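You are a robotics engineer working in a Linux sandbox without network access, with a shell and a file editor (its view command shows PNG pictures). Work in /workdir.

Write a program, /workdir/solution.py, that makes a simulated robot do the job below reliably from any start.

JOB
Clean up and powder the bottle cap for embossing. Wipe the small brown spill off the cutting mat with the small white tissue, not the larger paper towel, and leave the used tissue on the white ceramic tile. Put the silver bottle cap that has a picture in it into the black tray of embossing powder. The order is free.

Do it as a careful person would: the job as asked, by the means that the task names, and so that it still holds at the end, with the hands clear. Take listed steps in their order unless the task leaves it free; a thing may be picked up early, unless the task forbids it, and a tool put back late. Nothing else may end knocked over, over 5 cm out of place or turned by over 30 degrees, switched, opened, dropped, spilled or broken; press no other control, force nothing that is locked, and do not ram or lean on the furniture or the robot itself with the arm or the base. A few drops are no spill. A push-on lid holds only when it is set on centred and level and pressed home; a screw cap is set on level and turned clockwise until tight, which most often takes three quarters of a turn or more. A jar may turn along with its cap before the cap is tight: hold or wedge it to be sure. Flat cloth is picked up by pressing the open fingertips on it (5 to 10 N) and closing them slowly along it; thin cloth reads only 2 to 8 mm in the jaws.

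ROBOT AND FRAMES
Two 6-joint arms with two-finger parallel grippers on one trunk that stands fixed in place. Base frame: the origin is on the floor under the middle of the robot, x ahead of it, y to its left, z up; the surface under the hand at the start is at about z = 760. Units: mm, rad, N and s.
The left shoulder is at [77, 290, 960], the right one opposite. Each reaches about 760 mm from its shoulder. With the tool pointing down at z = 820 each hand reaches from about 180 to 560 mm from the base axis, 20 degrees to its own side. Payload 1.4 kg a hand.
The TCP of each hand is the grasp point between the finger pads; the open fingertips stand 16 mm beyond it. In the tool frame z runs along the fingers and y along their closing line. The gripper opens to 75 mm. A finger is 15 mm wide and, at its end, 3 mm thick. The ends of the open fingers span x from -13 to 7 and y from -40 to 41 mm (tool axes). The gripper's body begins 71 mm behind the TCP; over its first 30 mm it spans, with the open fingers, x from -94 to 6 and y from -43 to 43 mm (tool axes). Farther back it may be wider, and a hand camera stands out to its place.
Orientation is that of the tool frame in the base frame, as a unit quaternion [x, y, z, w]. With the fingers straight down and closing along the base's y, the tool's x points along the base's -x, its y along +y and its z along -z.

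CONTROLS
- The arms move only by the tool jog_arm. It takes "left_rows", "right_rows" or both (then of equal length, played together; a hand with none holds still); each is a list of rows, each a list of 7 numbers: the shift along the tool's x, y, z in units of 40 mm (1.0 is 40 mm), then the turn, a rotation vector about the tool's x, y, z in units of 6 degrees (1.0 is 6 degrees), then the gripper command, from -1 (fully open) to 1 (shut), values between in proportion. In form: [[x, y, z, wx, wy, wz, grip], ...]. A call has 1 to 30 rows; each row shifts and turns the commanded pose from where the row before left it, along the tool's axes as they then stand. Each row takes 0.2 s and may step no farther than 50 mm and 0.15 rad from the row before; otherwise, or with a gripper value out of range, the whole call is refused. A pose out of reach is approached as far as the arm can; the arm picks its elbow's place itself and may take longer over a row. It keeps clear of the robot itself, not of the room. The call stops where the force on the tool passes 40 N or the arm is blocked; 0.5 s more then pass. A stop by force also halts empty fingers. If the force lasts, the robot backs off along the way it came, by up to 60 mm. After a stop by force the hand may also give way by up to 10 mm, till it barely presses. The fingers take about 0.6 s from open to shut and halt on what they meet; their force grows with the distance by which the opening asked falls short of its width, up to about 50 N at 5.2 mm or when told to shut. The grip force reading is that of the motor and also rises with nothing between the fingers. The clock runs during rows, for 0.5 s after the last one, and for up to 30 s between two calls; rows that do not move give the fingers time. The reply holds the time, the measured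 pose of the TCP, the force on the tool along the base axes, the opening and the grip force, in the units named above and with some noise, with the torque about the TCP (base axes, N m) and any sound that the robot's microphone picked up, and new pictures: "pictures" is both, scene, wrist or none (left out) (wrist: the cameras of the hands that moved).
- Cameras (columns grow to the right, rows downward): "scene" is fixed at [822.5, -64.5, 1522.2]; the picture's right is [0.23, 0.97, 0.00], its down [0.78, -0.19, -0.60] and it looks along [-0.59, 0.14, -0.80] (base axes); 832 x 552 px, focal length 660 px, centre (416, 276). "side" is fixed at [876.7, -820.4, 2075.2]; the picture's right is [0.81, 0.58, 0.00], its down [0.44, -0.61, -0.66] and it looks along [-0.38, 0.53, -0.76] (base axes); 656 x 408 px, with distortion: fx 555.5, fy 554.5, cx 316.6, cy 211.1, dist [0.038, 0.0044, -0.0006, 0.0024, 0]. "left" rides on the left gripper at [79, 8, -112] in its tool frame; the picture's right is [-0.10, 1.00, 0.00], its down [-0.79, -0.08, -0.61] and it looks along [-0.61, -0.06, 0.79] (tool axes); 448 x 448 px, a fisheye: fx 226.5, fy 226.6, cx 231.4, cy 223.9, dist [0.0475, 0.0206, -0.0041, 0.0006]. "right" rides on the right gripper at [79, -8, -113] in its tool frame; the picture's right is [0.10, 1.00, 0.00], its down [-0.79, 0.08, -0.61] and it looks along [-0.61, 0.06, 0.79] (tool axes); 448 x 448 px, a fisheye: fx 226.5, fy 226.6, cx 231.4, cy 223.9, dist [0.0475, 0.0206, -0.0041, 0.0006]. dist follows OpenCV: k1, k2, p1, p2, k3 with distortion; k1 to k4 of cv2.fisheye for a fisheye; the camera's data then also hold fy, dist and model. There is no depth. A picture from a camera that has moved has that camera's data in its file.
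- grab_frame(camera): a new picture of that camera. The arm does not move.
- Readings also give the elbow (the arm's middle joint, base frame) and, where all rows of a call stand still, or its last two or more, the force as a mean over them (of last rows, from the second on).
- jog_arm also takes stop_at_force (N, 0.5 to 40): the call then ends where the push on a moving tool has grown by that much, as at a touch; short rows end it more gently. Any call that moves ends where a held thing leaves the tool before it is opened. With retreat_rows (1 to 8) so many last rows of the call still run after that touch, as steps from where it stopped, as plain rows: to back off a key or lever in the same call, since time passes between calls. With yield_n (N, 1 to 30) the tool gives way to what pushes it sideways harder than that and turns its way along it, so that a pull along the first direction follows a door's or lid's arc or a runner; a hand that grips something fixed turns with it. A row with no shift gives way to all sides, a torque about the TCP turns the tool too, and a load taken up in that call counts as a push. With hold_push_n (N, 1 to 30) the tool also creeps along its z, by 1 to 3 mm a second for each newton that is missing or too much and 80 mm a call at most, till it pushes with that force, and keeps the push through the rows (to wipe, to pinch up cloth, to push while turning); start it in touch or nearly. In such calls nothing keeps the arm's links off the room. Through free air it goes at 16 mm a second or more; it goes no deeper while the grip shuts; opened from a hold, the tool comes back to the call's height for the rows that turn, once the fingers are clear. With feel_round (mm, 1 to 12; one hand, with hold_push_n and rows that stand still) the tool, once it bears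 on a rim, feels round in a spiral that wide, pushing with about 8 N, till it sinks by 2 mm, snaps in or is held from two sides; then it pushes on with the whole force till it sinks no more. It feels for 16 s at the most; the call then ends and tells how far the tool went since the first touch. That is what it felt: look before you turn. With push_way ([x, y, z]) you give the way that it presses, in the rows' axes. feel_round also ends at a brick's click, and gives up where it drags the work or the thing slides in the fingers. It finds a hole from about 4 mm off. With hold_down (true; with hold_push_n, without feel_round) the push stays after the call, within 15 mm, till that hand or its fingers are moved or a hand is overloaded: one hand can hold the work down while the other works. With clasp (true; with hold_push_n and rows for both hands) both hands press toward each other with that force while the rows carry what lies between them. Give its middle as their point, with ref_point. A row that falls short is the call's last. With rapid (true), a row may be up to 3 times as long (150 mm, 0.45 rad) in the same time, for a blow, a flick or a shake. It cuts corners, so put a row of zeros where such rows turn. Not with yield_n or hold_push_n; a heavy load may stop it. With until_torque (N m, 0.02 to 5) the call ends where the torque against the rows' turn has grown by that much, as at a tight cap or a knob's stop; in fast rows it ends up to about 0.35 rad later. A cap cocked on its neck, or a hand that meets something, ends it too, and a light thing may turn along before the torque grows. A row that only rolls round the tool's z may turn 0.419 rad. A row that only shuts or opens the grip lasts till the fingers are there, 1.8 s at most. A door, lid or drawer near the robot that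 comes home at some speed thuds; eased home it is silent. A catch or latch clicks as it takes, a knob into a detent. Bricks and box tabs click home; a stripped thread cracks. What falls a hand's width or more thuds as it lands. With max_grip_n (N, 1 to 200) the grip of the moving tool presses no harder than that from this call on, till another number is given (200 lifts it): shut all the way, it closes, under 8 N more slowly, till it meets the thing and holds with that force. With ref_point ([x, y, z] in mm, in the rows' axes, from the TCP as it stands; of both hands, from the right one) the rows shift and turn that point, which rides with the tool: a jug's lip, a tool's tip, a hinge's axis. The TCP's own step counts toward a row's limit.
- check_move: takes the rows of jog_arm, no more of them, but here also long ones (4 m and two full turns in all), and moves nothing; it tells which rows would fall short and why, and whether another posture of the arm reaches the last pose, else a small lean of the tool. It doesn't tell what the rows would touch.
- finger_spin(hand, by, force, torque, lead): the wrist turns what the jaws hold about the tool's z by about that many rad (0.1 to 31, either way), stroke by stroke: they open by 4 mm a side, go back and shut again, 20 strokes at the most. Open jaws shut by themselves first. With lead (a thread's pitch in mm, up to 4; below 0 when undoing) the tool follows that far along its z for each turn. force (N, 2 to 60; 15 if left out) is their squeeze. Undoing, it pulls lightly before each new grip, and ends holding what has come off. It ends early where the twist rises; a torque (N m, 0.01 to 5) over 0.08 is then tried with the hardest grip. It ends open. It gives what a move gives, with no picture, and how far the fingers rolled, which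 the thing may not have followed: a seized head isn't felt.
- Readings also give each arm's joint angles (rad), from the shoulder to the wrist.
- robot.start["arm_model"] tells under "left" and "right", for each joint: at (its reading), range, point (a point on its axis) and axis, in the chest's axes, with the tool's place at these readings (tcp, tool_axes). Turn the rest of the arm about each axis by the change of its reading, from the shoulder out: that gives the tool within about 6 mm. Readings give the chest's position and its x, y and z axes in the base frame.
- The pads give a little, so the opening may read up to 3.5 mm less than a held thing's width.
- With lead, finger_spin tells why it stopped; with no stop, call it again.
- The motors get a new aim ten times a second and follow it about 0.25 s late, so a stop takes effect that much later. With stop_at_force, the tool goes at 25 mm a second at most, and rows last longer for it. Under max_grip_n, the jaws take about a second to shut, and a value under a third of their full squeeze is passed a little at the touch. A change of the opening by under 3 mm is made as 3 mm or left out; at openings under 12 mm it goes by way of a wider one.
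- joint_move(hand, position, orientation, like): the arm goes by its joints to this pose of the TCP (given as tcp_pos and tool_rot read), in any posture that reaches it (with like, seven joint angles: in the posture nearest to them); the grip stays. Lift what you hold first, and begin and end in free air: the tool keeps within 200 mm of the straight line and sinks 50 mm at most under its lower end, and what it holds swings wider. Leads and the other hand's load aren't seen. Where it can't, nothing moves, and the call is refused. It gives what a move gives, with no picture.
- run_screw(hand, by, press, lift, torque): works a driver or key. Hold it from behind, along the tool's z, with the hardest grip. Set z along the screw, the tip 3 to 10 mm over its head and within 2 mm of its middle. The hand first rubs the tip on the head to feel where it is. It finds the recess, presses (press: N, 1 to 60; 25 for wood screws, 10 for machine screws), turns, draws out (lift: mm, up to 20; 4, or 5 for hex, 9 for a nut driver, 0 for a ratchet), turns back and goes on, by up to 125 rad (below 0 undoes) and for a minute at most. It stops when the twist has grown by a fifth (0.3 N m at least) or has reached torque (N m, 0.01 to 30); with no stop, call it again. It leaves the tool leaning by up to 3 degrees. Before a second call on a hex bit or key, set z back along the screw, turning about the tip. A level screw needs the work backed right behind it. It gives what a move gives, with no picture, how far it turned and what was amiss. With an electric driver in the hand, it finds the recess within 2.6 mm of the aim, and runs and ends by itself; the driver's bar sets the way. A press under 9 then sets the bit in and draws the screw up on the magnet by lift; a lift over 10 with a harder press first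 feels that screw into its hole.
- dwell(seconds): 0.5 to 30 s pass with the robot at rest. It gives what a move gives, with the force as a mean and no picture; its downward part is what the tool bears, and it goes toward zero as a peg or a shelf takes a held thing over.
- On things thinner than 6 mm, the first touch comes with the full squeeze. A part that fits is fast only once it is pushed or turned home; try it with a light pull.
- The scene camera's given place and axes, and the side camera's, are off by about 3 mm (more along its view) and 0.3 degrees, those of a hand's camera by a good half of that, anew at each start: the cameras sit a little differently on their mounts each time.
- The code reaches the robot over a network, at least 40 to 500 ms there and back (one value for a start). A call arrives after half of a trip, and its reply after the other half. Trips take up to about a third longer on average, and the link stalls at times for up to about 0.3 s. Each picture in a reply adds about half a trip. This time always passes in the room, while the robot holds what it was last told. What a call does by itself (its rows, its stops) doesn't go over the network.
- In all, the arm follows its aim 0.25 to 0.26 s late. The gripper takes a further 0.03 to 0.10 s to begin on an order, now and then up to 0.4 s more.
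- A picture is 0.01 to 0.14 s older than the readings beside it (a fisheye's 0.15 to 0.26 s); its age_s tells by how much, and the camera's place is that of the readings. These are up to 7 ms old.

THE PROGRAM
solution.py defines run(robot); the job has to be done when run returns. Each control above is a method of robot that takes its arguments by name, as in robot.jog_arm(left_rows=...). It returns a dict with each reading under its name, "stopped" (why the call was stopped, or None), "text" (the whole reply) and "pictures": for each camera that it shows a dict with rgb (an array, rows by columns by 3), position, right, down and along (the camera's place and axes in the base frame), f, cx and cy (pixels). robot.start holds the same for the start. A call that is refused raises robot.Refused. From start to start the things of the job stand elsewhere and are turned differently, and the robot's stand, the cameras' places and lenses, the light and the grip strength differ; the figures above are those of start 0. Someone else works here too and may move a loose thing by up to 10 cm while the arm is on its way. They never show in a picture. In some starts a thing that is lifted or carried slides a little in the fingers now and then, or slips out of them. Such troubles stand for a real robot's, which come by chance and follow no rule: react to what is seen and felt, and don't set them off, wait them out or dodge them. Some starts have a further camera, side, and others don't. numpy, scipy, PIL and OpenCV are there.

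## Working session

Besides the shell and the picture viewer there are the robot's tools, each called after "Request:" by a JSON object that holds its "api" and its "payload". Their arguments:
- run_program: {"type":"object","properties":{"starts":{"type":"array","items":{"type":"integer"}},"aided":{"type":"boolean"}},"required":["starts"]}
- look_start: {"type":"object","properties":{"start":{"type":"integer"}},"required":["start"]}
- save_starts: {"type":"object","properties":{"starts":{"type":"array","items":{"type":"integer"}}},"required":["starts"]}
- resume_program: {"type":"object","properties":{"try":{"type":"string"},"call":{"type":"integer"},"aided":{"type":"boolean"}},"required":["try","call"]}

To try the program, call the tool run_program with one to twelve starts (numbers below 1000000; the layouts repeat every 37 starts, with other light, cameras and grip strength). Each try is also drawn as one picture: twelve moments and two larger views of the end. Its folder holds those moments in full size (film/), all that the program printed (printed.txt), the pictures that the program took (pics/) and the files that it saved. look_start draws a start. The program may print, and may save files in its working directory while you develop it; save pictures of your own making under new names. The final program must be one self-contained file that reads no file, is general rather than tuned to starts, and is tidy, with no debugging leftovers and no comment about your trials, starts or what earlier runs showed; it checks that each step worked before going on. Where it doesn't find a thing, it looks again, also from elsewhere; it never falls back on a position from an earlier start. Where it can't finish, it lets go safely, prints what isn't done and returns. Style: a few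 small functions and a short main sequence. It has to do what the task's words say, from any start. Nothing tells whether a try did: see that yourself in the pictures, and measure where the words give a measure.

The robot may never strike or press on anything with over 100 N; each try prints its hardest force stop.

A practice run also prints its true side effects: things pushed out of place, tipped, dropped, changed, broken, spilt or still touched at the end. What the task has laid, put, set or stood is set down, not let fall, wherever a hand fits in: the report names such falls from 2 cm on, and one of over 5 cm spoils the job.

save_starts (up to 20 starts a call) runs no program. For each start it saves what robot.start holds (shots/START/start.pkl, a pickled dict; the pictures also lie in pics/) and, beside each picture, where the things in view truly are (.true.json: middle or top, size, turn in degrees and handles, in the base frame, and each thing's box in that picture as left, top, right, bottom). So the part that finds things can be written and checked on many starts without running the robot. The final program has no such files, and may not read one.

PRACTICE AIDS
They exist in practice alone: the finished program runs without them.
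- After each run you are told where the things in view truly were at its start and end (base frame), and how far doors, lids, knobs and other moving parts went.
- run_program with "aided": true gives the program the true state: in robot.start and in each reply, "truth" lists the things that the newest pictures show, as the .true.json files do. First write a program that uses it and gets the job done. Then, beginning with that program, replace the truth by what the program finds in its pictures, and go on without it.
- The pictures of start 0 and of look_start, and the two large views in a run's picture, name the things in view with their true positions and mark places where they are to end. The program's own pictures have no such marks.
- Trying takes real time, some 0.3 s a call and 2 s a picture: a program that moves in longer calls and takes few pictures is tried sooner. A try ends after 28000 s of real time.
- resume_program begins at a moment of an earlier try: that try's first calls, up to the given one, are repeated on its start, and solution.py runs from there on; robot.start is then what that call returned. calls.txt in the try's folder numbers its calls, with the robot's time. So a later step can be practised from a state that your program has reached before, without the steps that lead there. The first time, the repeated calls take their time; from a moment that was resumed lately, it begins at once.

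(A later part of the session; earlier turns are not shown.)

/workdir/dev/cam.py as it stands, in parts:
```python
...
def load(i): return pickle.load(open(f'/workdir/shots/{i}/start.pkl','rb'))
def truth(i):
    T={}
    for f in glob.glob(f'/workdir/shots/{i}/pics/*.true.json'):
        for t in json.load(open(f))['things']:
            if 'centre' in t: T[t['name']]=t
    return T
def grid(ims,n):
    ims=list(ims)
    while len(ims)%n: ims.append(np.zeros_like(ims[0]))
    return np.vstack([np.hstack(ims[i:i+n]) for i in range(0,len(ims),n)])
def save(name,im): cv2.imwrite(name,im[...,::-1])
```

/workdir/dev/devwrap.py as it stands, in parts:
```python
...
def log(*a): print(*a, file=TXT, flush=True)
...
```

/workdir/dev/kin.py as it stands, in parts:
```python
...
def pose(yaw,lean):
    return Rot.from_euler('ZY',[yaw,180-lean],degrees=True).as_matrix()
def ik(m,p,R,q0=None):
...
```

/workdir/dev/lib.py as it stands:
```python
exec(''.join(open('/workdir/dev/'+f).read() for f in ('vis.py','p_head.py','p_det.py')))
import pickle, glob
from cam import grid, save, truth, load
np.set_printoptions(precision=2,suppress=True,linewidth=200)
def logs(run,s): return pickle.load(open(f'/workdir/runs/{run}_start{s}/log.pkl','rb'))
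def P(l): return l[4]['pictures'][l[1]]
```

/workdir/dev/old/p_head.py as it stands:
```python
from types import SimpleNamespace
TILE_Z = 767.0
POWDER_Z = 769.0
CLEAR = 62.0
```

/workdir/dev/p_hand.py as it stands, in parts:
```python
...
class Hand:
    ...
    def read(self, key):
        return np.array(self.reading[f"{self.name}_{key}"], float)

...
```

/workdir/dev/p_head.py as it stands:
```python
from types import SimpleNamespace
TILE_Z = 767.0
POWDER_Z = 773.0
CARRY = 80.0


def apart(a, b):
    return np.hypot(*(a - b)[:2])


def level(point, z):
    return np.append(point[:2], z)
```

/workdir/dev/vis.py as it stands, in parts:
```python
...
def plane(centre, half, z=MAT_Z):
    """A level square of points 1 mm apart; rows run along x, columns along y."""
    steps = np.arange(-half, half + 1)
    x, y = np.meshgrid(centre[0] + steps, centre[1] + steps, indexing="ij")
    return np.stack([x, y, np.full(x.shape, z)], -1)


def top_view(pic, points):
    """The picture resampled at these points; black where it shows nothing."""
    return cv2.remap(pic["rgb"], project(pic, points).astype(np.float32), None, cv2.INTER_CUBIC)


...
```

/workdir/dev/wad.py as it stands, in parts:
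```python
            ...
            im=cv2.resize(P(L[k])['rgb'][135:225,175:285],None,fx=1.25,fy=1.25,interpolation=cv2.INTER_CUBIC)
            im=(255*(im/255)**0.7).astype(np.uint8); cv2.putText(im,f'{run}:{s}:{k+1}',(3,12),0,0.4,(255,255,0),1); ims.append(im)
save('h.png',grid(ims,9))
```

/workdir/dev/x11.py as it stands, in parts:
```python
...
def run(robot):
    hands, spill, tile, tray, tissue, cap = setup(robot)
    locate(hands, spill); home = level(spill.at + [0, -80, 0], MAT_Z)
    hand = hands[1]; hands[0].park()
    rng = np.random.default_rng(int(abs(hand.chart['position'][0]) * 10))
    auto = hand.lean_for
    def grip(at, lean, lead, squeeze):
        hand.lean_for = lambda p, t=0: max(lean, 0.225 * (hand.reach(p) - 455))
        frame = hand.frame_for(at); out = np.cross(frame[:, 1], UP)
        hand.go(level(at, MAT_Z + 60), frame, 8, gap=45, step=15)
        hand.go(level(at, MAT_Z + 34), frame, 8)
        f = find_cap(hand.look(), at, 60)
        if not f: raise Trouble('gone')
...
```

Request:
{"api": "run_program", "payload": {"starts": [26,27,29,21]}}

```text
start 26: the program crashed; ended at 343 s after 183 calls; force stops 0; side effects: cap was dropped, not set down; picture bottle cap was let fall 7 cm into its place; picture: runs/042_start26/film.png
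truly, at the start (base frame, mm): small tissue middle [615.0, -139.0, 763.0], its own corners [[579.0, -129.0, 762.0], [596.0, -171.0, 762.0], [651.0, -149.0, 762.0], [635.0, -107.0, 762.0]], 100% lying open; ceramic tile top [350.0, -200.0, 767.0], turned -93.0 degrees; picture bottle cap middle [604.0, -70.0, 764.0], turned 116.0 degrees; powder tray middle [552.0, 197.0, 783.0], turned 96.0 degrees; ceramic tile middle [350.0, -200.0, 763.0], turned -90.0 degrees; circle punch middle [633.0, -293.0, 787.0], turned 78.0 degrees; punch lever middle [638.0, -322.0, 797.0], turned to -0.0 degrees (shut 0.0, open 14.0)
truly, at the end (base frame, mm): small tissue middle [616.0, -139.0, 763.0], its own corners [[580.0, -129.0, 762.0], [596.0, -171.0, 762.0], [652.0, -149.0, 762.0], [635.0, -107.0, 762.0]], 100% lying open; ceramic tile top [350.0, -200.0, 767.0], turned -93.0 degrees; picture bottle cap middle [511.0, -210.0, 764.0], turned -63.0 degrees; powder tray middle [552.0, 197.0, 783.0], turned 96.0 degrees; ink pad lid middle [712.0, -98.0, 775.0], turned 59.0 degrees; embossing ink pad middle [712.0, -98.0, 768.0], turned 59.0 degrees; cutting mat middle [751.0, -100.0, 761.0], turned -90.0 degrees; circle punch middle [633.0, -293.0, 787.0], turned 78.0 degrees; lighter safety switch middle [778.0, -173.0, 772.0], slid to 0.0 (shut 0.0, open 5.0); picture sheet middle [805.0, 63.0, 762.0], its own corners [[729.0, 193.0, 762.0], [654.0, 58.0, 762.0], [881.0, -68.0, 762.0], [956.0, 68.0, 762.0]], 100% lying open; ceramic tile middle [350.0, -200.0, 763.0], turned -90.0 degrees; paper towel middle [829.0, -130.0, 762.0], its own corners [[846.0, -50.0, 762.0], [754.0, -164.0, 762.0], [811.0, -210.0, 762.0], [903.0, -96.0, 762.0]], 100% lying open; punch lever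 middle [639.0, -322.0, 797.0], turned to -0.0 degrees (shut 0.0, open 14.0); utility lighter middle [852.0, -178.0, 772.0], turned -90.0 degrees; lighter trigger middle [823.0, -184.0, 773.0], slid to -0.0 (shut 0.0, open 8.0); blank bottle cap middle [687.0, -322.0, 776.0], turned -90.0 degrees
truly, parts that move: punch lever turns from 0 (shut) to 14 (open) degrees: -0 at the start, -0 to -0 on the way, -0 at the end; tweezers leaf turns from 0 (shut) to 5 (open) degrees: -0 at the start, -0 to -0 on the way, -0 at the end; lighter safety switch slides from 0 (shut) to 5 (open) mm: 0 at the start, 0 to 0 on the way, 0 at the end; lighter trigger slides from 0 (shut) to 8 (open) mm: -0 at the start, -0 to -0 on the way, -0 at the end
Traceback (most recent call last):
  File "solution.py", line 710, in run
    try: at = grip(at, lean, lead, (4, 12, 30)[i % 3])
              ~~~~^^^^^^^^^^^^^^^^^^^^^^^^^^^^^^^^^^^^
  File "solution.py", line 687, in grip
    if not f: raise Trouble('gone')
              ^^^^^^^^^^^^^^^^^^^^^
<run_path>.Trouble: gone

During handling of the above exception, another exception occurred:

Traceback (most recent call last):
  File "solution.py", line 671, in run
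    try: f(robot)
         ~^^^^^^^
  File "solution.py", line 713, in run
    cap.at = at; at = locate(hands, cap).at; hands[0].park(); hand.travel(at, 80)
                      ~~~~~~^^^^^^^^^^^^
  File "solution.py", line 443, in locate
    raise Trouble(f"the {thing.name} was not found")
<run_path>.Trouble: the cap was not found

start 27: the program crashed; ended at 147 s after 61 calls; force stops 0; side effects: wipe was laid on the spill, not wiped over it; picture: runs/042_start27/film.png
truly, at the start (base frame, mm): small tissue middle [615.0, -89.0, 763.0], its own corners [[579.0, -79.0, 762.0], [596.0, -121.0, 762.0], [651.0, -99.0, 762.0], [635.0, -57.0, 762.0]], 100% lying open; ceramic tile top [350.0, -150.0, 767.0], turned -93.0 degrees; picture bottle cap middle [626.0, -45.0, 764.0], turned 173.0 degrees; powder tray middle [524.0, 200.0, 783.0], turned 175.0 degrees; ceramic tile middle [350.0, -150.0, 763.0], turned -90.0 degrees; punch lever middle [638.0, -272.0, 797.0], turned to -0.0 degrees (shut 0.0, open 14.0); circle punch middle [633.0, -243.0, 787.0], turned 78.0 degrees; tweezers middle [528.0, -458.0, 764.0], turned 0.0 degrees; tweezers leaf middle [530.0, -464.0, 764.0], turned to -0.0 degrees (shut 0.0, open 5.0)
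truly, at the end (base frame, mm): small tissue middle [577.0, -96.0, 763.0], its own corners [[543.0, -80.0, 762.0], [553.0, -124.0, 762.0], [611.0, -111.0, 763.0], [599.0, -68.0, 765.0]], 100% lying open; ceramic tile top [350.0, -150.0, 767.0], turned -93.0 degrees; picture bottle cap middle [544.0, -101.0, 766.0], turned 169.0 degrees; powder tray middle [524.0, 200.0, 783.0], turned 175.0 degrees; ink pad lid middle [712.0, -48.0, 775.0], turned 59.0 degrees; embossing ink pad middle [712.0, -48.0, 768.0], turned 59.0 degrees; cutting mat middle [751.0, -50.0, 761.0], turned -90.0 degrees; circle punch middle [633.0, -243.0, 787.0], turned 78.0 degrees; lighter safety switch middle [778.0, -123.0, 772.0], slid to 0.0 (shut 0.0, open 5.0); picture sheet middle [805.0, 113.0, 762.0], its own corners [[728.0, 243.0, 762.0], [653.0, 107.0, 762.0], [881.0, -18.0, 762.0], [956.0, 118.0, 762.0]], 100% lying open; punch lever middle [638.0, -272.0, 797.0], turned to -0.0 degrees (shut 0.0, open 14.0); paper towel middle [829.0, -80.0, 762.0], its own corners [[846.0, 0.0, 762.0], [754.0, -114.0, 762.0], [811.0, -160.0, 762.0], [903.0, -46.0, 762.0]], 100% lying open; ceramic tile middle [350.0, -150.0, 763.0], turned -90.0 degrees; utility lighter middle [852.0, -128.0, 772.0], turned -90.0 degrees; lighter trigger middle [823.0, -134.0, 773.0], slid to -0.0 (shut 0.0, open 8.0); blank bottle cap middle [687.0, -272.0, 776.0], turned -90.0 degrees
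truly, parts that move: punch lever turns from 0 (shut) to 14 (open) degrees: -0 at the start, -0 to -0 on the way, -0 at the end; tweezers leaf turns from 0 (shut) to 5 (open) degrees: -0 at the start, -0 to -0 on the way, -0 at the end; heat tool switch slides from 0 (shut) to 12 (open) mm: 0 at the start, 0 to 0 on the way, 0 at the end; lighter safety switch slides from 0 (shut) to 5 (open) mm: 0 at the start, 0 to 0 on the way, 0 at the end; lighter trigger slides from 0 (shut) to 8 (open) mm: -0 at the start, -0 to -0 on the way, -0 at the end
Traceback (most recent call last):
  File "solution.py", line 710, in run
    try: at = grip(at, lean, lead, (4, 12, 30)[i % 3])
              ~~~~^^^^^^^^^^^^^^^^^^^^^^^^^^^^^^^^^^^^
  File "solution.py", line 687, in grip
    if not f: raise Trouble('gone')
              ^^^^^^^^^^^^^^^^^^^^^
<run_path>.Trouble: gone

During handling of the above exception, another exception occurred:

Traceback (most recent call last):
  File "solution.py", line 671, in run
    try: f(robot)
         ~^^^^^^^
  File "solution.py", line 713, in run
    cap.at = at; at = locate(hands, cap).at; hands[0].park(); hand.travel(at, 80)
                      ~~~~~~^^^^^^^^^^^^
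  File "solution.py", line 443, in locate
    raise Trouble(f"the {thing.name} was not found")
<run_path>.Trouble: the cap was not found

start 29: the program crashed; ended at 231 s after 112 calls; force stops 0; side effects: wipe was laid on the spill, not wiped over it; picture: runs/042_start29/film.png
truly, at the start (base frame, mm): small tissue middle [565.0, -89.0, 763.0], its own corners [[529.0, -79.0, 762.0], [546.0, -121.0, 762.0], [601.0, -99.0, 762.0], [585.0, -57.0, 762.0]], 100% lying open; ceramic tile top [300.0, -150.0, 767.0], turned -93.0 degrees; picture bottle cap middle [568.0, -38.0, 764.0], turned 29.0 degrees; powder tray middle [476.0, 124.0, 783.0], turned 9.0 degrees; ceramic tile middle [300.0, -150.0, 763.0], turned -90.0 degrees; circle punch middle [583.0, -243.0, 787.0], turned 78.0 degrees; punch lever middle [588.0, -272.0, 797.0], turned to -0.0 degrees (shut 0.0, open 14.0); blank bottle cap middle [637.0, -272.0, 776.0], turned -90.0 degrees; ink pad lid middle [662.0, -48.0, 775.0], turned 59.0 degrees; embossing ink pad middle [662.0, -48.0, 768.0], turned 59.0 degrees; tweezers middle [478.0, -458.0, 764.0], turned 0.0 degrees; tweezers leaf middle [480.0, -464.0, 764.0], turned to -0.0 degrees (shut 0.0, open 5.0)
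truly, at the end (base frame, mm): small tissue middle [558.0, -87.0, 763.0], its own corners [[522.0, -76.0, 762.0], [538.0, -118.0, 762.0], [593.0, -97.0, 762.0], [578.0, -57.0, 762.0]], 100% lying open; ceramic tile top [300.0, -150.0, 767.0], turned -93.0 degrees; picture bottle cap middle [619.0, -25.0, 764.0], turned -57.0 degrees; powder tray middle [476.0, 124.0, 783.0], turned 9.0 degrees; ink pad lid middle [662.0, -49.0, 775.0], turned 59.0 degrees; embossing ink pad middle [662.0, -49.0, 768.0], turned 59.0 degrees; cutting mat middle [701.0, -50.0, 761.0], turned -90.0 degrees; lighter safety switch middle [728.0, -123.0, 772.0], slid to 0.0 (shut 0.0, open 5.0); paper towel middle [779.0, -80.0, 762.0], its own corners [[796.0, 0.0, 762.0], [704.0, -114.0, 762.0], [761.0, -160.0, 762.0], [853.0, -46.0, 762.0]], 100% lying open; utility lighter middle [802.0, -128.0, 772.0], turned -90.0 degrees; circle punch middle [583.0, -243.0, 787.0], turned 78.0 degrees; lighter trigger middle [773.0, -134.0, 773.0], slid to -0.0 (shut 0.0, open 8.0); picture sheet middle [755.0, 113.0, 762.0], its own corners [[679.0, 243.0, 762.0], [604.0, 108.0, 762.0], [831.0, -18.0, 762.0], [906.0, 118.0, 762.0]], 100% lying open; punch lever middle [588.0, -272.0, 797.0], turned to -0.0 degrees (shut 0.0, open 14.0); blank bottle cap middle [637.0, -272.0, 776.0], turned -90.0 degrees; craft pin middle [763.0, -205.0, 763.0], turned -48.0 degrees
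truly, parts that move: punch lever turns from 0 (shut) to 14 (open) degrees: -0 at the start, -0 to -0 on the way, -0 at the end; tweezers leaf turns from 0 (shut) to 5 (open) degrees: -0 at the start, -0 to -0 on the way, -0 at the end; heat tool switch slides from 0 (shut) to 12 (open) mm: 0 at the start, 0 to 0 on the way, 0 at the end; lighter safety switch slides from 0 (shut) to 5 (open) mm: 0 at the start, 0 to 0 on the way, 0 at the end; lighter trigger slides from 0 (shut) to 8 (open) mm: -0 at the start, -0 to -0 on the way, -0 at the end
Traceback (most recent call last):
  File "solution.py", line 710, in run
    try: at = grip(at, lean, lead, (4, 12, 30)[i % 3])
              ~~~~^^^^^^^^^^^^^^^^^^^^^^^^^^^^^^^^^^^^
  File "solution.py", line 689, in grip
    hand.go(aim + 18 * UP, frame, 8); hand.go(aim + 7 * UP, frame, 3); hand.press(14)
                                                                       ~~~~~~~~~~^^^^
  File "solution.py", line 368, in press
    raise Trouble(f"the {self.name} hand did not come down on the mat")
<run_path>.Trouble: the right hand did not come down on the mat

During handling of the above exception, another exception occurred:

Traceback (most recent call last):
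  File "solution.py", line 671, in run
    try: f(robot)
         ~^^^^^^^
  File "solution.py", line 713, in run
    cap.at = at; at = locate(hands, cap).at; hands[0].park(); hand.travel(at, 80)
                      ~~~~~~^^^^^^^^^^^^
  File "solution.py", line 436, in locate
    hand.travel(guess.at + 30 * (hand.base - guess.at) / hand.reach(guess.at), 120)
    ~~~~~~~~~~~^^^^^^^^^^^^^^^^^^^^^^^^^^^^^^^^^^^^^^^^^^^^^^^^^^^^^^^^^^^^^^^^^^^^
  File "solution.py", line 344, in travel
    self.rise()
    ~~~~~~~~~^^
  File "solution.py", line 335, in rise
    self.go(level(self.tip, MAT_Z + CARRY), within=15, step=10)
    ~~~~~~~^^^^^^^^^^^^^^^^^^^^^^^^^^^^^^^^^^^^^^^^^^^^^^^^^^^^
  File "solution.py", line 643, in _g
    try: return _go(s, point, *a, **k)
                ~~~^^^^^^^^^^^^^^^^^^^
  File "solution.py", line 330, in go
    raise Trouble(f"the {self.name} hand does not get where it is sent")
<run_path>.Trouble: the right hand does not get where it is sent

start 21: the program ran to its end; ended at 1010 s after 434 calls; force stops 0; side effects: cutting mat is still touched; picture: runs/042_start21/film.png
truly, at the start (base frame, mm): small tissue middle [565.0, -89.0, 763.0], its own corners [[529.0, -79.0, 762.0], [546.0, -121.0, 762.0], [601.0, -99.0, 762.0], [585.0, -57.0, 762.0]], 100% lying open; ceramic tile top [300.0, -150.0, 767.0], turned -93.0 degrees; picture bottle cap middle [569.0, 36.0, 764.0], turned -94.0 degrees; powder tray middle [498.0, 207.0, 783.0], turned -25.0 degrees; ceramic tile middle [300.0, -150.0, 763.0], turned -90.0 degrees; circle punch middle [583.0, -243.0, 787.0], turned 78.0 degrees; punch lever middle [588.0, -272.0, 797.0], turned to -0.0 degrees (shut 0.0, open 14.0); ink pad lid middle [662.0, -48.0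, 775.0], turned 59.0 degrees; embossing ink pad middle [662.0, -48.0, 768.0], turned 59.0 degrees; blank bottle cap middle [637.0, -272.0, 776.0], turned -90.0 degrees; teaspoon middle [502.0, 420.0, 768.0], turned 0.0 degrees; tweezers middle [478.0, -458.0, 764.0], turned 0.0 degrees
truly, at the end (base frame, mm): small tissue middle [567.0, -88.0, 763.0], its own corners [[531.0, -78.0, 762.0], [548.0, -120.0, 762.0], [603.0, -98.0, 762.0], [586.0, -56.0, 762.0]], 100% lying open; ceramic tile top [300.0, -150.0, 767.0], turned -93.0 degrees; picture bottle cap middle [457.0, -144.0, 764.0], turned -113.0 degrees; powder tray middle [499.0, 207.0, 783.0], turned -25.0 degrees; ceramic tile middle [300.0, -150.0, 763.0], turned -90.0 degrees; circle punch middle [584.0, -243.0, 787.0], turned 78.0 degrees; punch lever middle [589.0, -272.0, 797.0], turned to -0.0 degrees (shut 0.0, open 14.0); blank bottle cap middle [638.0, -271.0, 776.0], turned -90.0 degrees; ink pad lid middle [663.0, -48.0, 775.0], turned 59.0 degrees; embossing ink pad middle [663.0, -48.0, 768.0], turned 59.0 degrees; wooden block middle [671.0, -286.0, 768.0], turned -12.0 degrees; cutting mat middle [703.0, -49.0, 761.0], turned -90.0 degrees; lighter safety switch middle [728.0, -123.0, 772.0], slid to 0.0 (shut 0.0, open 5.0); utility lighter middle [802.0, -128.0, 772.0], turned -90.0 degrees; tweezers middle [478.0, -458.0, 764.0], turned 0.0 degrees; lighter trigger middle [773.0, -134.0, 773.0], slid to -0.0 (shut 0.0, open 8.0)
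truly, parts that move: punch lever turns from 0 (shut) to 14 (open) degrees: -0 at the start, -0 to -0 on the way, -0 at the end; tweezers leaf turns from 0 (shut) to 5 (open) degrees: -0 at the start, -0 to -0 on the way, -0 at the end; heat tool switch slides from 0 (shut) to 12 (open) mm: 0 at the start, 0 to 0 on the way, 0 at the end; lighter safety switch slides from 0 (shut) to 5 (open) mm: 0 at the start, 0 to 0 on the way, 0 at the end; lighter trigger slides from 0 (shut) to 8 (open) mm: -0 at the start, -0 to -0 on the way, -0 at the end
```

```bash
cd /workdir/runs; for d in 042_*; do echo $d; grep RES $d/log.txt | cut -c5-; done
```

```text
042_start21
lean 36 lead 13.6 z -0.8 sq 4 close 0.0 40.8 LOST
lean 32 lead 3.2 z 0.2 sq 12 close 32.2 7.6 firm 32.2 7.6 up 32.2 8.6 OK 32.2 8.2
lean 21 lead 4.2 z -1.0 sq 30 close 32.2 6.0 firm 31.6 28.1 up 31.6 28.8 OK 31.6 28.6
lean 31 lead 5.6 z -0.7 sq 4 close 31.4 5.8 up 31.6 6.4 OK 31.6 6.0
lean 3 lead 7.2 z -0.7 sq 12 close 31.6 6.0 firm 31.6 10.1 up 31.4 9.5 OK 31.4 10.0
lean 10 lead 7.4 z -0.4 sq 30 close 38.4 2.2 firm 31.1 26.0 up 31.1 26.0 OK 31.1 26.1
lean 20 lead 6.5 z 0.0 sq 4 close 31.9 2.8 up 31.4 5.1 OK 31.4 5.3
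lean 31 lead 4.9 z -0.9 sq 12 close 31.4 6.5 firm 31.4 10.7 up 31.4 10.2 OK 31.4 9.6
lean 4 lead 11.5 z -0.7 sq 30 close 31.4 6.8 firm 31.1 28.8 up 30.8 28.8 OK 30.8 28.6
lean 10 lead 13.4 z -0.8 sq 4 close 35.3 2.6 up 31.4 6.0 OK 31.4 6.7
lean 21 lead 1.5 z -0.4 sq 12 close 31.4 6.3 firm 31.4 10.6 up 31.4 9.7 OK 31.4 10.1
lean 32 lead 3.4 z -0.2 sq 30 close 31.4 7.8 firm 30.8 31.2 up 30.8 30.9 OK 30.8 31.3
lean 4 lead 6.6 z -0.5 sq 4 close 31.6 3.4 up 31.6 3.0 OK 31.6 3.4
lean 10 lead 5.6 z -0.5 sq 12 close 33.9 2.2 firm 31.4 14.9 up 31.4 14.6 OK 31.4 14.8
lean 21 lead 1.7 z -0.9 sq 30 close 31.4 7.0 firm 31.1 28.8 up 30.8 29.0 OK 30.8 28.8
lean 31 lead 7.3 z -1.2 sq 4 close 31.6 6.2 up 31.6 5.9 OK 31.6 6.3
lean 3 lead 8.3 z -0.8 sq 12 close 31.9 3.9 firm 31.4 13.3 up 31.4 14.1 OK 31.4 13.3
lean 10 lead 5.4 z -1.0 sq 30 close 35.6 2.7 firm 30.8 26.2 up 30.8 25.6 OK 30.8 25.6
lean 21 lead 6.4 z -0.6 sq 4 close 35.0 2.6 up 31.6 3.6 OK 31.6 4.3
lean 31 lead -0.0 z -0.7 sq 12 close 31.4 6.1 firm 31.4 9.8 up 31.4 9.5 OK 31.4 9.7
lean 4 lead 0.1 z -0.6 sq 30 close 31.4 6.0 firm 31.1 28.7 up 30.8 28.5 OK 30.8 28.7
lean 10 lead 7.2 z -0.6 sq 4 close 31.9 3.5 up 31.9 2.7 OK 31.9 2.9
042_start26
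lean 32 lead 1.6 z 1.5 sq 4 close 31.2 3.6 LOST
lean 29 lead 6.6 z 1.8 sq 12 close 29.8 3.6 firm 27.2 8.6 LOST
lean 30 lead 3.8 z 0.9 sq 30 close 31.6 6.5 firm 30.8 27.3 LOST
gone
lean 29 lead 12.4 z 1.4 sq 12 close 0.0 35.8 LOST
lean 26 lead 0.8 z 1.8 sq 30 close 31.6 6.8 firm 31.0 27.7 up 31.0 28.0 OK 31.0 27.8
lean 21 lead 7.7 z 0.5 sq 4 close 31.6 6.4 up 31.6 6.1 OK 31.6 5.7
lean 31 lead 2.4 z 1.0 sq 12 close 31.6 6.3 firm 31.4 10.2 up 31.4 11.3 OK 31.4 10.5
lean 4 lead 5.3 z 0.2 sq 30 close 31.6 3.5 firm 31.0 27.2 up 31.0 26.7 LOST
gone
042_start27
lean 40 lead 4.1 z 2.5 sq 4 close 31.8 7.7 LOST
gone
042_start29
lean 28 lead 13.5 z -1.6 sq 4 close 0.0 29.1 LOST
lean 23 lead 9.9 z -1.9 sq 12 close 0.0 25.6 LOST
lean 26 lead 3.4 z -1.9 sq 30 close 32.3 6.1 LOST
lean 31 lead 5.1 z -1.8 sq 4 close 28.9 5.7 LOST
lean 30 lead 9.3 z -2.9 sq 12 close 25.5 2.8 LOST
lean 31 lead 7.4 z -1.7 sq 30 close 28.9 5.1 LOST
lean 34 lead 4.2 z -2.0 sq 4 close 31.2 2.4 LOST
the right hand did not come down on the mat
```

```bash
cd /workdir/dev; python - <<'EOF'
from lib import *
ims=[]
for s,c in ((26,(511,-210)),(27,(544,-101)),(29,(619,-25))):
    L=logs('042',s); n=0
    for k in range(len(L)-1,0,-1):
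        p=P(L[k]); 
        if np.linalg.norm(p['position'][:2]-c)<200 and n<4:
            pts=cv2.resize(plane(np.array(c),50,764),None,fx=3,fy=3); im=top_view(p,pts); cv2.putText(im,f'{s}:{k+1}',(3,14),0,0.5,(255,255,0),1); ims.append(im); n+=1
    while n<4: ims.append(ims[-1]*0); n+=1
save('h.png',grid(ims,4))
EOF
grep -B5 "LOST" ../runs/042_start26/log.txt | cut -c1-200 | grep -vE "^--" | cut -c7- | sed 's/run\/grip *//' | tail -32
```

```text
grip                t=50 at [601.5 -71.4 769.7] [22.9 30.4  0. ] off [-0.3  0.1  0.7] F [-12.8  -4.7   0.9] gap 44.6 0.1 
grip/press          t=52 at [601.4 -71.2 763.8] [22.8 31.4 -0. ] off - F [5.8 2.1 4.7] gap 44.4 0.1 
grip/press          t=53 at [601.2 -70.8 763.5] [22.9 32.3  0. ] off - F [4.4 1.9 4.8] gap 44.4 0.0 
grip                t=58 at [600.4 -70.5 763.6] [22.9 32.3  0.1] off - F [-5.6 -2.9  3.4] gap 31.2 3.6 
grip                t=60 at [592.4 -74.9 765.1] [22.9 29.9  0.1] off - F [-0.9 -0.5 -0.7] gap 17.6 0.0 stopped in row 3 (right hand): the held thing left the tool; the commanded pose is now the 
an 32 lead 1.6 z 1.5 sq 4 close 31.2 3.6 LOST
grip/press          t=69 at [601.8 -71.8 763.9] [23.1 28.2 -0.2] off - F [6.8 2.8 5.5] gap 45.2 0.1 
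grip/press          t=70 at [601.3 -71.3 763.8] [23.2 29.3 -0. ] off - F [8.2 3.  5.9] gap 45.2 0.1 
grip                t=74 at [601.2 -70.7 763.4] [23.3 29.4  0.3] off - F [-4.3 -2.6  3.7] gap 29.8 3.6 
grip                t=76 at [601.1 -71.1 764.8] [23.1 29.4  0.2] off - F [1.8 0.5 6.5] gap 27.2 8.6 
grip                t=78 at [595.1 -74.1 766.5] [23.3 27.8  0.1] off - F [11.   4.5  0.8] gap 11.8 0.0 stopped in row 3 (right hand): the held thing left the tool; the commanded pose is now the 
an 29 lead 6.6 z 1.8 sq 12 close 29.8 3.6 firm 27.2 8.6 LOST
grip/press          t=89 at [606.4 -68.1 762.9] [22.9 29.5  0.2] off - F [4.9 2.2 5.3] gap 44.4 0.0 
grip                t=98 at [606.7 -67.3 762.8] [22.9 29.7  0. ] off - F [3.6 0.  5. ] gap 31.6 6.5 
grip                t=100 at [606.9 -67.6 762.9] [22.8 29.6  0.2] off - F [2.7 1.  3.8] gap 30.8 27.3 
grip                t=101 at [598.1 -72.2 766.7] [22.8 27.3  0.1] off - F [-4.6 -2.5 -0.6] gap 30.8 26.7 
grip                t=103 at [ 569.3 -102.9  763.3] [20.7 24.   0.1] off [ 69.9  98.8 -33.7] F [-8.8 -3.7  0.5] gap 0.0 13.1 stopped in row 4 (right hand): the held thing left the tool; the comm
an 30 lead 3.8 z 0.9 sq 30 close 31.6 6.5 firm 30.8 27.3 LOST
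grip                t=125 at [584.3 -84.6 770.2] [22.2 27.4  0.1] off [1.4 1.  1.2] F [-4.8 -1.8  1.3] gap 45.2 0.0 
grip/press          t=126 at [582.7 -85.2 763.8] [22.3 28.2  0.2] off - F [4.3 2.5 4.1] gap 45.2 0.1 
grip/press          t=128 at [582.7 -85.5 763.4] [22.2 29.   0.2] off - F [2.4 1.4 6.6] gap 45.2 0.0 
grip                t=132 at [581.7 -86.5 764.1] [22.5 28.9  0.1] off - F [-0.9  0.   3.5] gap 0.0 35.8 
grip                t=134 at [581.3 -86.3 763.3] [22.5 28.8  0.1] off - F [-0.6  0.1  4.4] gap 0.0 36.0 
an 29 lead 12.4 z 1.4 sq 12 close 0.0 35.8 LOST
grip                t=250 at [ 494.5 -207.   762.1] [12.5  4.1  0.2] off - F [-2.4 -0.2  5.1] gap 31.0 27.2 
grip                t=251 at [ 484.7 -209.   765.2] [12.5  1.9  0.2] off - F [-2.  -0.7 -2.6] gap 31.0 27.2 
grip                t=252 at [ 505.2 -202.5  803.5] [12.6  4.1 -0. ] off [ 5.8 -0.8  6.5] F [ 1.6  0.  -0.1] gap 31.0 26.7 
grip                t=254 at [ 458.9 -212.2  814.2] [12.7  3.5  0.1] off - F [5.5 1.5 0.3] gap 31.0 27.4 
grip                t=256 at [ 506.5 -203.1  838.3] [12.5  4.6 -0.2] off - F [1.3 0.3 0.9] gap 0.0 14.5 stopped in row 3 (right hand): the held thing left the tool; the commanded pose is now the
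an 4 lead 5.3 z 0.2 sq 30 close 31.6 3.5 firm 31.0 27.2 up 31.0 26.7 LOSTTraceback (most recent call last):
  File "<stdin>", line 8, in <module>
cv2.error: OpenCV(4.12.0) /io/opencv/modules/imgproc/src/resize.cpp:4086: error: (-215:Assertion failed) func != 0 in function 'resize'
```

View /workdir/dev/h.png

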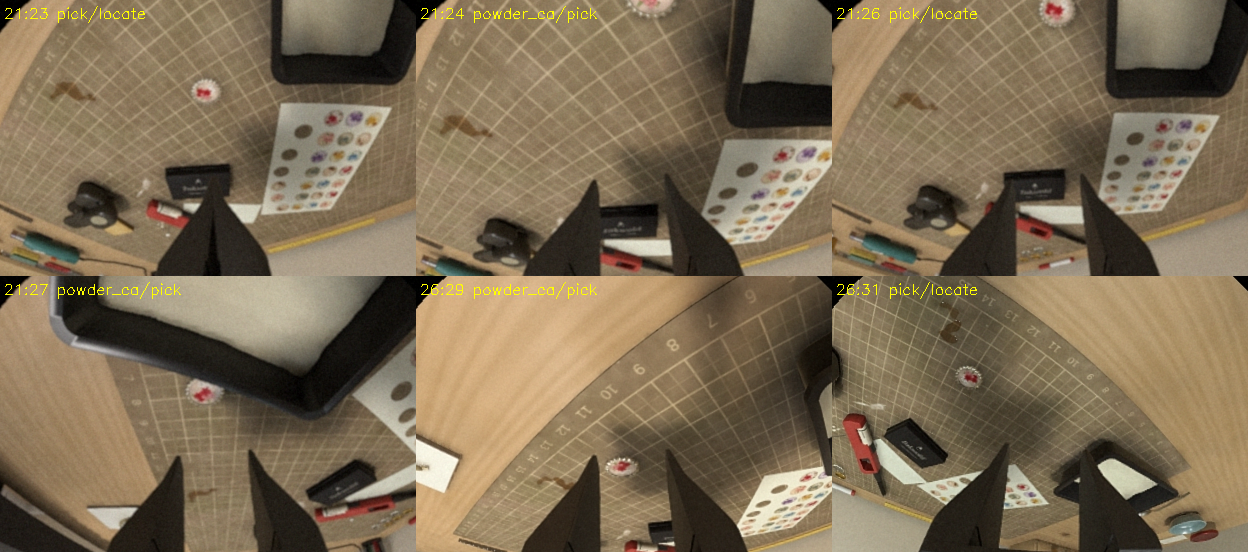

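```bash
cd /workdir/dev; python - <<'EOF'
from lib import *
ims=[]
for s,c in ((26,(511,-210.)),(27,(544,-101.)),(29,(619,-25.))):
    L=logs('042',s); n=0
    for k in range(len(L)-1,0,-1):
        p=P(L[k]); 
        if np.linalg.norm(p['position'][:2]-c)<170 and n<4:
            pts=cv2.resize(plane(np.array(c),50,764.),None,fx=2.5,fy=2.5); im=top_view(p,pts); cv2.putText(im,f'{s}:{k+1}',(3,14),0,0.5,(255,255,0),1); ims.append(im); n+=1
    while n<4: ims.append(ims[-1]*0); n+=1
save('h.png',grid(ims,4))
EOF
grep -B5 "LOST" ../runs/042_start27/log.txt | cut -c1-200 | grep -vE "^--" | cut -c7- | sed 's/run\/grip *//' | tail -7; tail -22 ../runs/042_start29/log.txt | head -12| cut -c1-200
```

```text
grip/press          t=49 at [622.4 -52.  764.7] [23.7 38.8 -0.3] off - F [7.  2.5 3.5] gap 45.0 0.0 
grip/press          t=50 at [622.5 -52.3 764.5] [23.5 39.5 -0.3] off - F [4.7 2.5 3.8] gap 45.0 0.0 
grip                t=55 at [624.  -54.4 764.8] [23.  40.  -0.8] off - F [-1.6 -1.4  3.3] gap 31.8 7.7 
grip                t=56 at [617.5 -57.  765.9] [23.1 37.8 -0.7] off - F [ 0.5 -0.1 -2.5] gap 31.5 5.5 
grip                t=60 at [ 525.  -125.4  792.6] [20.  10.6  0.6] off [22.9 29.  -4.4] F [ 1.7  1.1 -0.7] gap 0.0 0.0 stopped in row 10 (right hand): the held thing left the tool; the commande
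an 40 lead 4.1 z 2.5 sq 4 close 31.8 7.7 LOST
    r grip                t=207 at [602.6 -27.5 760.1] [26.8 34.3 -0.1] off - F [-1.6  0.7  3.4] gap 31.2 2.4 
    r grip                t=209 at [597.1 -29.7 761.2] [26.7 32.7 -0. ] off - F [-4.8 -2.9  0.4] gap 16.7 0.0 stopped in row 3 (right hand): the held thing left the tool; the commanded pose is now the
RES lean 34 lead 4.2 z -2.0 sq 4 close 31.2 2.4 LOST
    r grip                t=211 at [592.7 -31.7 808.7] [26.8 31.7 -0.1] off [ -4.3  -2.  -13.3] F [ 7.4  4.1 -2.9] gap 45.2 0.0 
    r grip                t=212 at [596.2 -30.8 819.7] [26.7 32.6 -0. ] off [-0.9 -1.1 -2.3] F [-0.8 -0.7 -1.7] gap 45.2 0.1 
    r grip                t=213 at [601.2 -27.5 811.1] [26.8 34.3  0. ] off [ 4.1  2.2 15.1] F [1.9 1.2 0.5] gap 45.2 0.1 
    r grip                t=214 at [599.5 -29.7 804.1] [26.6 33.5  0. ] off [2.4 0.  8.1] F [-14.6  -6.5   0.3] gap 45.2 0.1 
    r grip                t=215 at [597.6 -29.2 799. ] [26.7 33.   0. ] off [0.6 0.6 3. ] F [-6.7 -3.3  0.2] gap 45.2 0.1 
#11 r grip                look at [597.4 -29.1 798.9] [26.7 32.9 -0. ] match 0.75 0.57 err [-0.1 -1.6 -6.1] [-2.   0.   0.6]
    r grip                t=218 at [618.2 -27.  778.8] [26.6 33.  -0. ] off [-1.8  2.8 -1.2] F [-12.3  -5.9   1.1] gap 45.2 0.1 
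    r grip                t=219 at [621.7 -26.5 777.9] [27.1 33.3  0. ] off [1.6 3.3 8.9] F [-14.2  -7.3   4. ] gap 45.2 0.1 
    r grip                t=220 at [623.  -26.4 778.2] [27.  33.7  0.1] off [3.  3.3 9.2] F [7.7 4.6 5.1] gap 45.2 0.0 
```

View /workdir/dev/h.png

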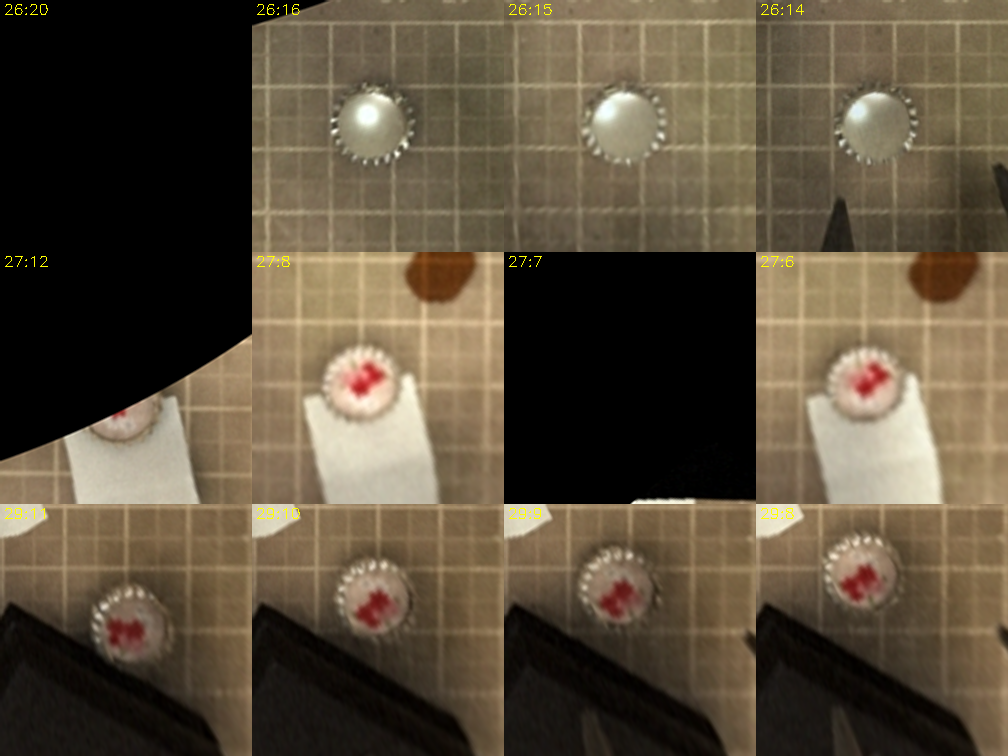

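```bash
cd /workdir/dev; grep -A8 "did not come down" ../runs/042_start29/log.txt | head -8 | cut -c1-170; grep -B6 "did not come down" ../runs/042_start29/log.txt | head -6 | cut -c1-170; for s in 22 32; do grep -B5 -m1 "TROUBLE the right hand does not get" ../runs/028_start$s/log.txt | cut -c1-170; done; cat kin.py | head -50
```

```text
RES the right hand did not come down on the mat
guess cap [597.1 -29.7 762. ]
    r travel/rise         t=228 at [607.5 -38.4 795.9] [26.6 30.5  0.1] off [-16.1 -12.1 -46.1] F [-15.8  -7.4  -0.2] gap 45.2 0.2 
    r travel/rise         t=229 at [613.2 -35.2 810. ] [26.6 29.7 -0. ] off [-10.5  -8.9 -32. ] F [-5.9 -2.5  0.1] gap 45.2 0.0  !right hand out of reach, approached as f
    r travel/rise         t=230 at [615.3 -34.  815.7] [26.5 30.5 -0. ] off [ -8.4  -7.7 -26.3] F [-0.3  0.3  0. ] gap 45.2 0.1  !right hand out of reach, approached as f
    r travel/rise         t=231 at [615.2 -33.9 816.1] [26.5 30.5 -0. ] off [ -8.5  -7.6 -25.9] F [ 0.5 -0.1 -0.5] gap 45.2 0.1  !right hand out of reach, approached as f
    r grip                t=219 at [621.7 -26.5 777.9] [27.1 33.3  0. ] off [1.6 3.3 8.9] F [-14.2  -7.3   4. ] gap 45.2 0.1 
    r grip                t=220 at [623.  -26.4 778.2] [27.  33.7  0.1] off [3.  3.3 9.2] F [7.7 4.6 5.1] gap 45.2 0.0 
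    r grip                t=221 at [622.9 -26.8 777.3] [26.9 33.6  0. ] off [2.9 3.  8.3] F [-12.9  -4.7   4.5] gap 45.2 0.0 
    r grip                t=222 at [623.4 -26.8 777. ] [26.9 33.6 -0.1] off [3.3 3.  8. ] F [-3.7  0.3  6.8] gap 45.2 0.0 
    r grip/press          t=224 at [623.3 -26.5 776.3] [26.9 35.8  0. ] off - F [2.9 2.8 9. ] gap 45.2 0.1 
    r grip/press          t=225 at [623.7 -26.3 776. ] [26.9 36.6 -0.1] off - F [2.6 2.7 8.9] gap 45.2 0.0 
    r clean_up/pick       t=331 at [ 662.9 -251.1  779.4] [ 4.1 26.5 -0.1] off [-2.3 -0.  -0.6] F [-1.2 -0.9 -0.9] gap 22.9 0.0 
    r clean_up/pick       t=332 at [ 662.4 -251.2  771.6] [ 4.1 26.1 -0.1] off [-2.8 -0.1  2.6] F [ 0.4 -1.1 -2.5] gap 22.9 0.1  !right hand out of reach, approached as f
    r clean_up/pick       t=333 at [ 662.3 -251.5  771.1] [ 4.1 26.1 -0.1] off [-2.9 -0.4  2.1] F [-1.6 -0.3  0.9] gap 22.9 0.1 
    r clean_up/pick       t=333 at [ 664.5 -251.   774.3] [ 4.2 26.7 -0. ] off [-0.7  0.1  5.3] F [-0.5 -0.4 -0.8] gap 22.9 0.1  !right hand out of reach, approached as f
    r clean_up/pick       t=334 at [ 669.6 -250.7  783.4] [ 4.2 28.2 -0.1] off [ 4.4  0.4 14.4] F [-2.5  0.4  1.5] gap 22.9 0.1  !right hand out of reach, approached as f
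TROUBLE the right hand does not get where it is sent
    r travel/swing        t=225 at [ 296.7 -435.7  961.5] [-29.3  20.2  -0.4] off [-3.3 -6.  -0.5] F [-3.5 -0.3 -2.7] gap 39.8 0.1 
    r views/travel        t=229 at [548.5 -49.6 901.8] [23.  31.6  0.5] off [-31.5 -49.6   9.8] F [-5.5 -3.1 -0.6] gap 39.8 0.0  !right hand out of reach, approached as f
    r views/travel        t=230 at [549.7 -47.6 905.9] [23.6 32.2  0.8] off [-30.3 -47.6  13.9] F [-1.6 -0.8  1. ] gap 39.8 0.0  !right hand out of reach, approached as f
    r views/travel        t=231 at [549.4 -47.2 905.4] [23.6 32.1  0.7] off [-30.6 -47.2  13.4] F [-1.3 -0.4  1.3] gap 39.8 0.0  !right hand out of reach, approached as f
    r views/travel        t=232 at [548.9 -45.9 905. ] [24.2 32.1  0.6] off [-31.1 -45.9  13. ] F [-0.4 -1.3  1. ] gap 39.8 0.0  !right hand out of reach, approached as f
TROUBLE the right hand does not get where it is sent
import numpy as np
from scipy.spatial.transform import Rotation as Rot
from scipy.optimize import least_squares
def fk(m,q,chest=np.array([0,0,960.])):
    R=np.eye(3); t=np.zeros(3)
    for a,p,q0,qi in zip(m['axis'],m['point'],m['at'],q):
        Ri=Rot.from_rotvec(np.array(a)*(qi-q0)).as_matrix(); p=np.array(p)
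        t=t+R@(p-Ri@p); R=R@Ri
    return R@np.array(m['tcp'])+t+chest, R@np.array(m['tool_axes']).T
def pose(yaw,lean):
    return Rot.from_euler('ZY',[yaw,180-lean],degrees=True).as_matrix()
def ik(m,p,R,q0=None):
    idx=[0,1,3,4,5,6]; rg=np.array(m['range'])[idx]
    q=np.array(m['at'] if q0 is None else q0,float)
    def f(x):
        q[idx]=x; pp,RR=fk(m,q)
        return np.r_[pp-p,200*Rot.from_matrix(RR@R.T).as_rotvec()]
    r=least_squares(f,np.clip(q[idx],rg[:,0]+.01,rg[:,1]-.01),bounds=(rg[:,0],rg[:,1]))
    q[idx]=r.x
    return q.copy(),np.linalg.norm(r.fun)
if __name__=='__main__':
    from cam import *
    M=load(0)['arm_model']
    print(pose(0,30).round(2))
    for hand,p,yaws in (('right',(565,-39,778),(22,)),('right',(615,-39,778),(22,)),('right',(565,-139,778),(22,112,-68)),('left',(565,-39,778),(-68,)),('left',(615,-139,778),(-68,)),('left',(565,-139,778),(-68,)),('left',(618,-24,778),(-30,)),('left',(597,-179,778),(-42,)),('left',(530,77,785),(-25,)),('right',(530,77,785),(38,)),('right',(530,200,785),(46,)),('right',(300,-100,785),(22,)),('right',(450,-20,785),(22,))):
        for yaw in yaws:
            for lean in (0,10,20,30,40,50,60):
                q,e=ik(M[hand],np.array(p,float),pose(yaw,lean))
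                if e<1: print(hand,p,yaw,lean,q.round(2))
```

```bash
cd /workdir/dev; python - <<'EOF'
from kin import *
from cam import load
M=load(0)['arm_model']['right']; print(np.round(M['range'],2).tolist()); b=np.array(M['point'][0])+[0,0,960]; print(b)
TIP=np.array([5,0,16.])
print('reach', *[f'{h:5d}' for h in (0,34,60,80,100,120,130,200)],'  formula')
for r in (250,300,400,450,480,510,540,570,600,630,660,690):
    row=[]
    for h in (0,34,60,80,100,120,130,200):
        lo,hi=-1,70
        for _ in range(7):
            m=(lo+hi)/2; R=pose(0,m); q,e=ik(M,np.array([b[0]+r,b[1],762+h])-R@TIP,R,[0,1.5,0,1.5,0.5,0,0] if 0 else None)
            if e<0.5: hi=m
            else: lo=m
        row.append(hi)
    print(f'{r:5d}',*[f'{x:5.0f}' for x in row],f'  {0.225*(r-455):.0f}')
EOF
```

```text
[[-2.58, 3.02], [-1.54, 2.06], [0.0, 0.0], [0.03, 3.05], [-1.54, 1.54], [0.03, 3.11], [-2.06, 2.06]]
[  60.  -300.   919.1]
reach     0    34    60    80   100   120   130   200   formula
  250    -0    -0    -0    -0    -0    -0    -0    -0   -46
  300    -0    -0    -0    -0    -0    -0    -0    -0   -35
  400    -0    -0    -0    -0    -0    -0    -0     2   -12
  450    -0    -0    -0    -0    -0     0     1    10   -1
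  480    -0     0     2     3     5     6     7    15   6
  510     6     7     8    10    11    12    13    21   12
  540    13    14    15    16    17    19    20    27   19
  570    19    20    21    22    24    25    26    32   26
  600    26    27    28    29    30    31    32    38   33
  630    32    33    34    36    37    38    38    44   39
  660    39    40    41    42    43    44    45    51   46
  690    47    48    48    49    50    51    52    57   53
```

```bash
cd /workdir/dev; cat > tst.py <<'EOF'
from lib import *
import re,sys
def st(pic, centre):
    points = plane(centre, 45)
    red, _, blue = cv2.split(cv2.GaussianBlur(np.log(top_view(pic, points) + 4.0), (0, 0), 1.5))
    brown = red - blue - np.median(red - blue)
    brown *= (brown > 0.09) & (red < np.median(red) + 0.05) & (np.linalg.norm(points - centre, axis=-1) < 42)
    return brown.sum(), (brown>0).sum(), np.sort(brown.ravel())[-40]
for d in sorted(sum([glob.glob(f'../runs/{r}_*') for r in sys.argv[1:]],[])):
    run,s=d[8:].split('_start'); L=logs(run,s); txt=open(d+'/log.txt').read()
    c=np.array(re.search(r'found spill \[(.*?)\]',txt)[1].split(),float)
    v=[st(P(l),c) for l in L if l[0].endswith('measure')]
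    print(run,s,'%d %d %.2f'%v[0],*['-> %.2f area %d peak %.2f (%.2f)'%(a/v[0][0],n,p,p/v[0][2]) for a,n,p in v[1:]])
EOF
python tst.py 026 028; python - <<'EOF'
import sys; sys.argv=sys.argv[:1]; sys.path.insert(0,'/workdir/dev')
from tst import *
print(st(P(logs('037',22)[0]),np.array([448,-119,762.])), st(P(logs('038',31)[0]),np.array([448,-67,762.])))
EOF
```

```text
026 1 708 799 1.31 -> 0.28 area 772 peak 0.36 (0.28)
026 10 644 783 1.25 -> 0.28 area 612 peak 0.40 (0.32)
026 11 666 767 1.31 -> 0.32 area 874 peak 0.33 (0.25)
026 12 682 795 1.28 -> 0.29 area 776 peak 0.33 (0.26)
026 13 656 782 1.27 -> 0.20 area 494 peak 0.37 (0.29)
026 16 638 776 1.24 -> 0.30 area 778 peak 0.37 (0.30)
026 17 649 786 1.25 -> 0.25 area 489 peak 0.48 (0.38)
026 4 631 780 1.24 -> 0.31 area 798 peak 0.35 (0.28)
026 6 689 790 1.27 -> 0.16 area 428 peak 0.36 (0.29)
026 7 700 788 1.35 -> 0.29 area 688 peak 0.39 (0.29)
026 8 668 785 1.28 -> 0.28 area 662 peak 0.38 (0.29)
026 9 636 779 1.24 -> 0.28 area 735 peak 0.34 (0.27)
028 15 666 761 1.38 -> 0.33 area 880 peak 0.37 (0.27)
028 20 624 756 1.30 -> 0.16 area 351 peak 0.42 (0.33)
028 21 693 795 1.33 -> 0.29 area 828 peak 0.33 (0.25)
028 22 628 767 1.26 -> 0.23 area 616 peak 0.38 (0.31)
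028 23 678 788 1.33 -> 0.23 area 603 peak 0.35 (0.26)
028 24 695 777 1.38 -> 0.30 area 855 peak 0.39 (0.28)
028 26 710 794 1.40 -> 0.22 area 582 peak 0.47 (0.33)
028 27 642 775 1.25 -> 0.24 area 651 peak 0.35 (0.28)
028 29 709 768 1.40 -> 0.23 area 601 peak 0.41 (0.29)
028 31 713 797 1.38 -> 0.27 area 605 peak 0.44 (0.32)
028 32 678 782 1.28 -> 0.21 area 489 peak 0.40 (0.32)
028 33 685 795 1.33 -> 0.30 area 923 peak 0.29 (0.21)
(np.float64(187.74576375554818), np.int64(762), np.float64(0.4035579775574991)) (np.float64(595.6623025625549), np.int64(1248), np.float64(0.655207957646438))
```

```bash
cd /workdir/dev; python - <<'EOF'
from lib import *
ims=[]
for run,ss in (('028',(15,20,21,22,23,24,26,27,29,31,32,33)),('026',(1,4,6,7,8,9))):
  for s in ss:
    L=logs(run,s); T=truth(s); c=np.array(T['ceramic tile']['centre'] if 'centre' in T['ceramic tile'] else T['ceramic tile']['top'],float)[:2]+[337,-122]
    l=[l for l in L if l[0]=='pick/locate'][0]
    pts=cv2.resize(plane(c+[-20,0],65,776.),None,fx=1.5,fy=1.5); im=top_view(P(l),pts); cv2.putText(im,f'{s}',(3,14),0,0.5,(255,255,0),1); ims.append(im)
save('h.png',grid(ims,6))
EOF
```

```text
(no output)
```

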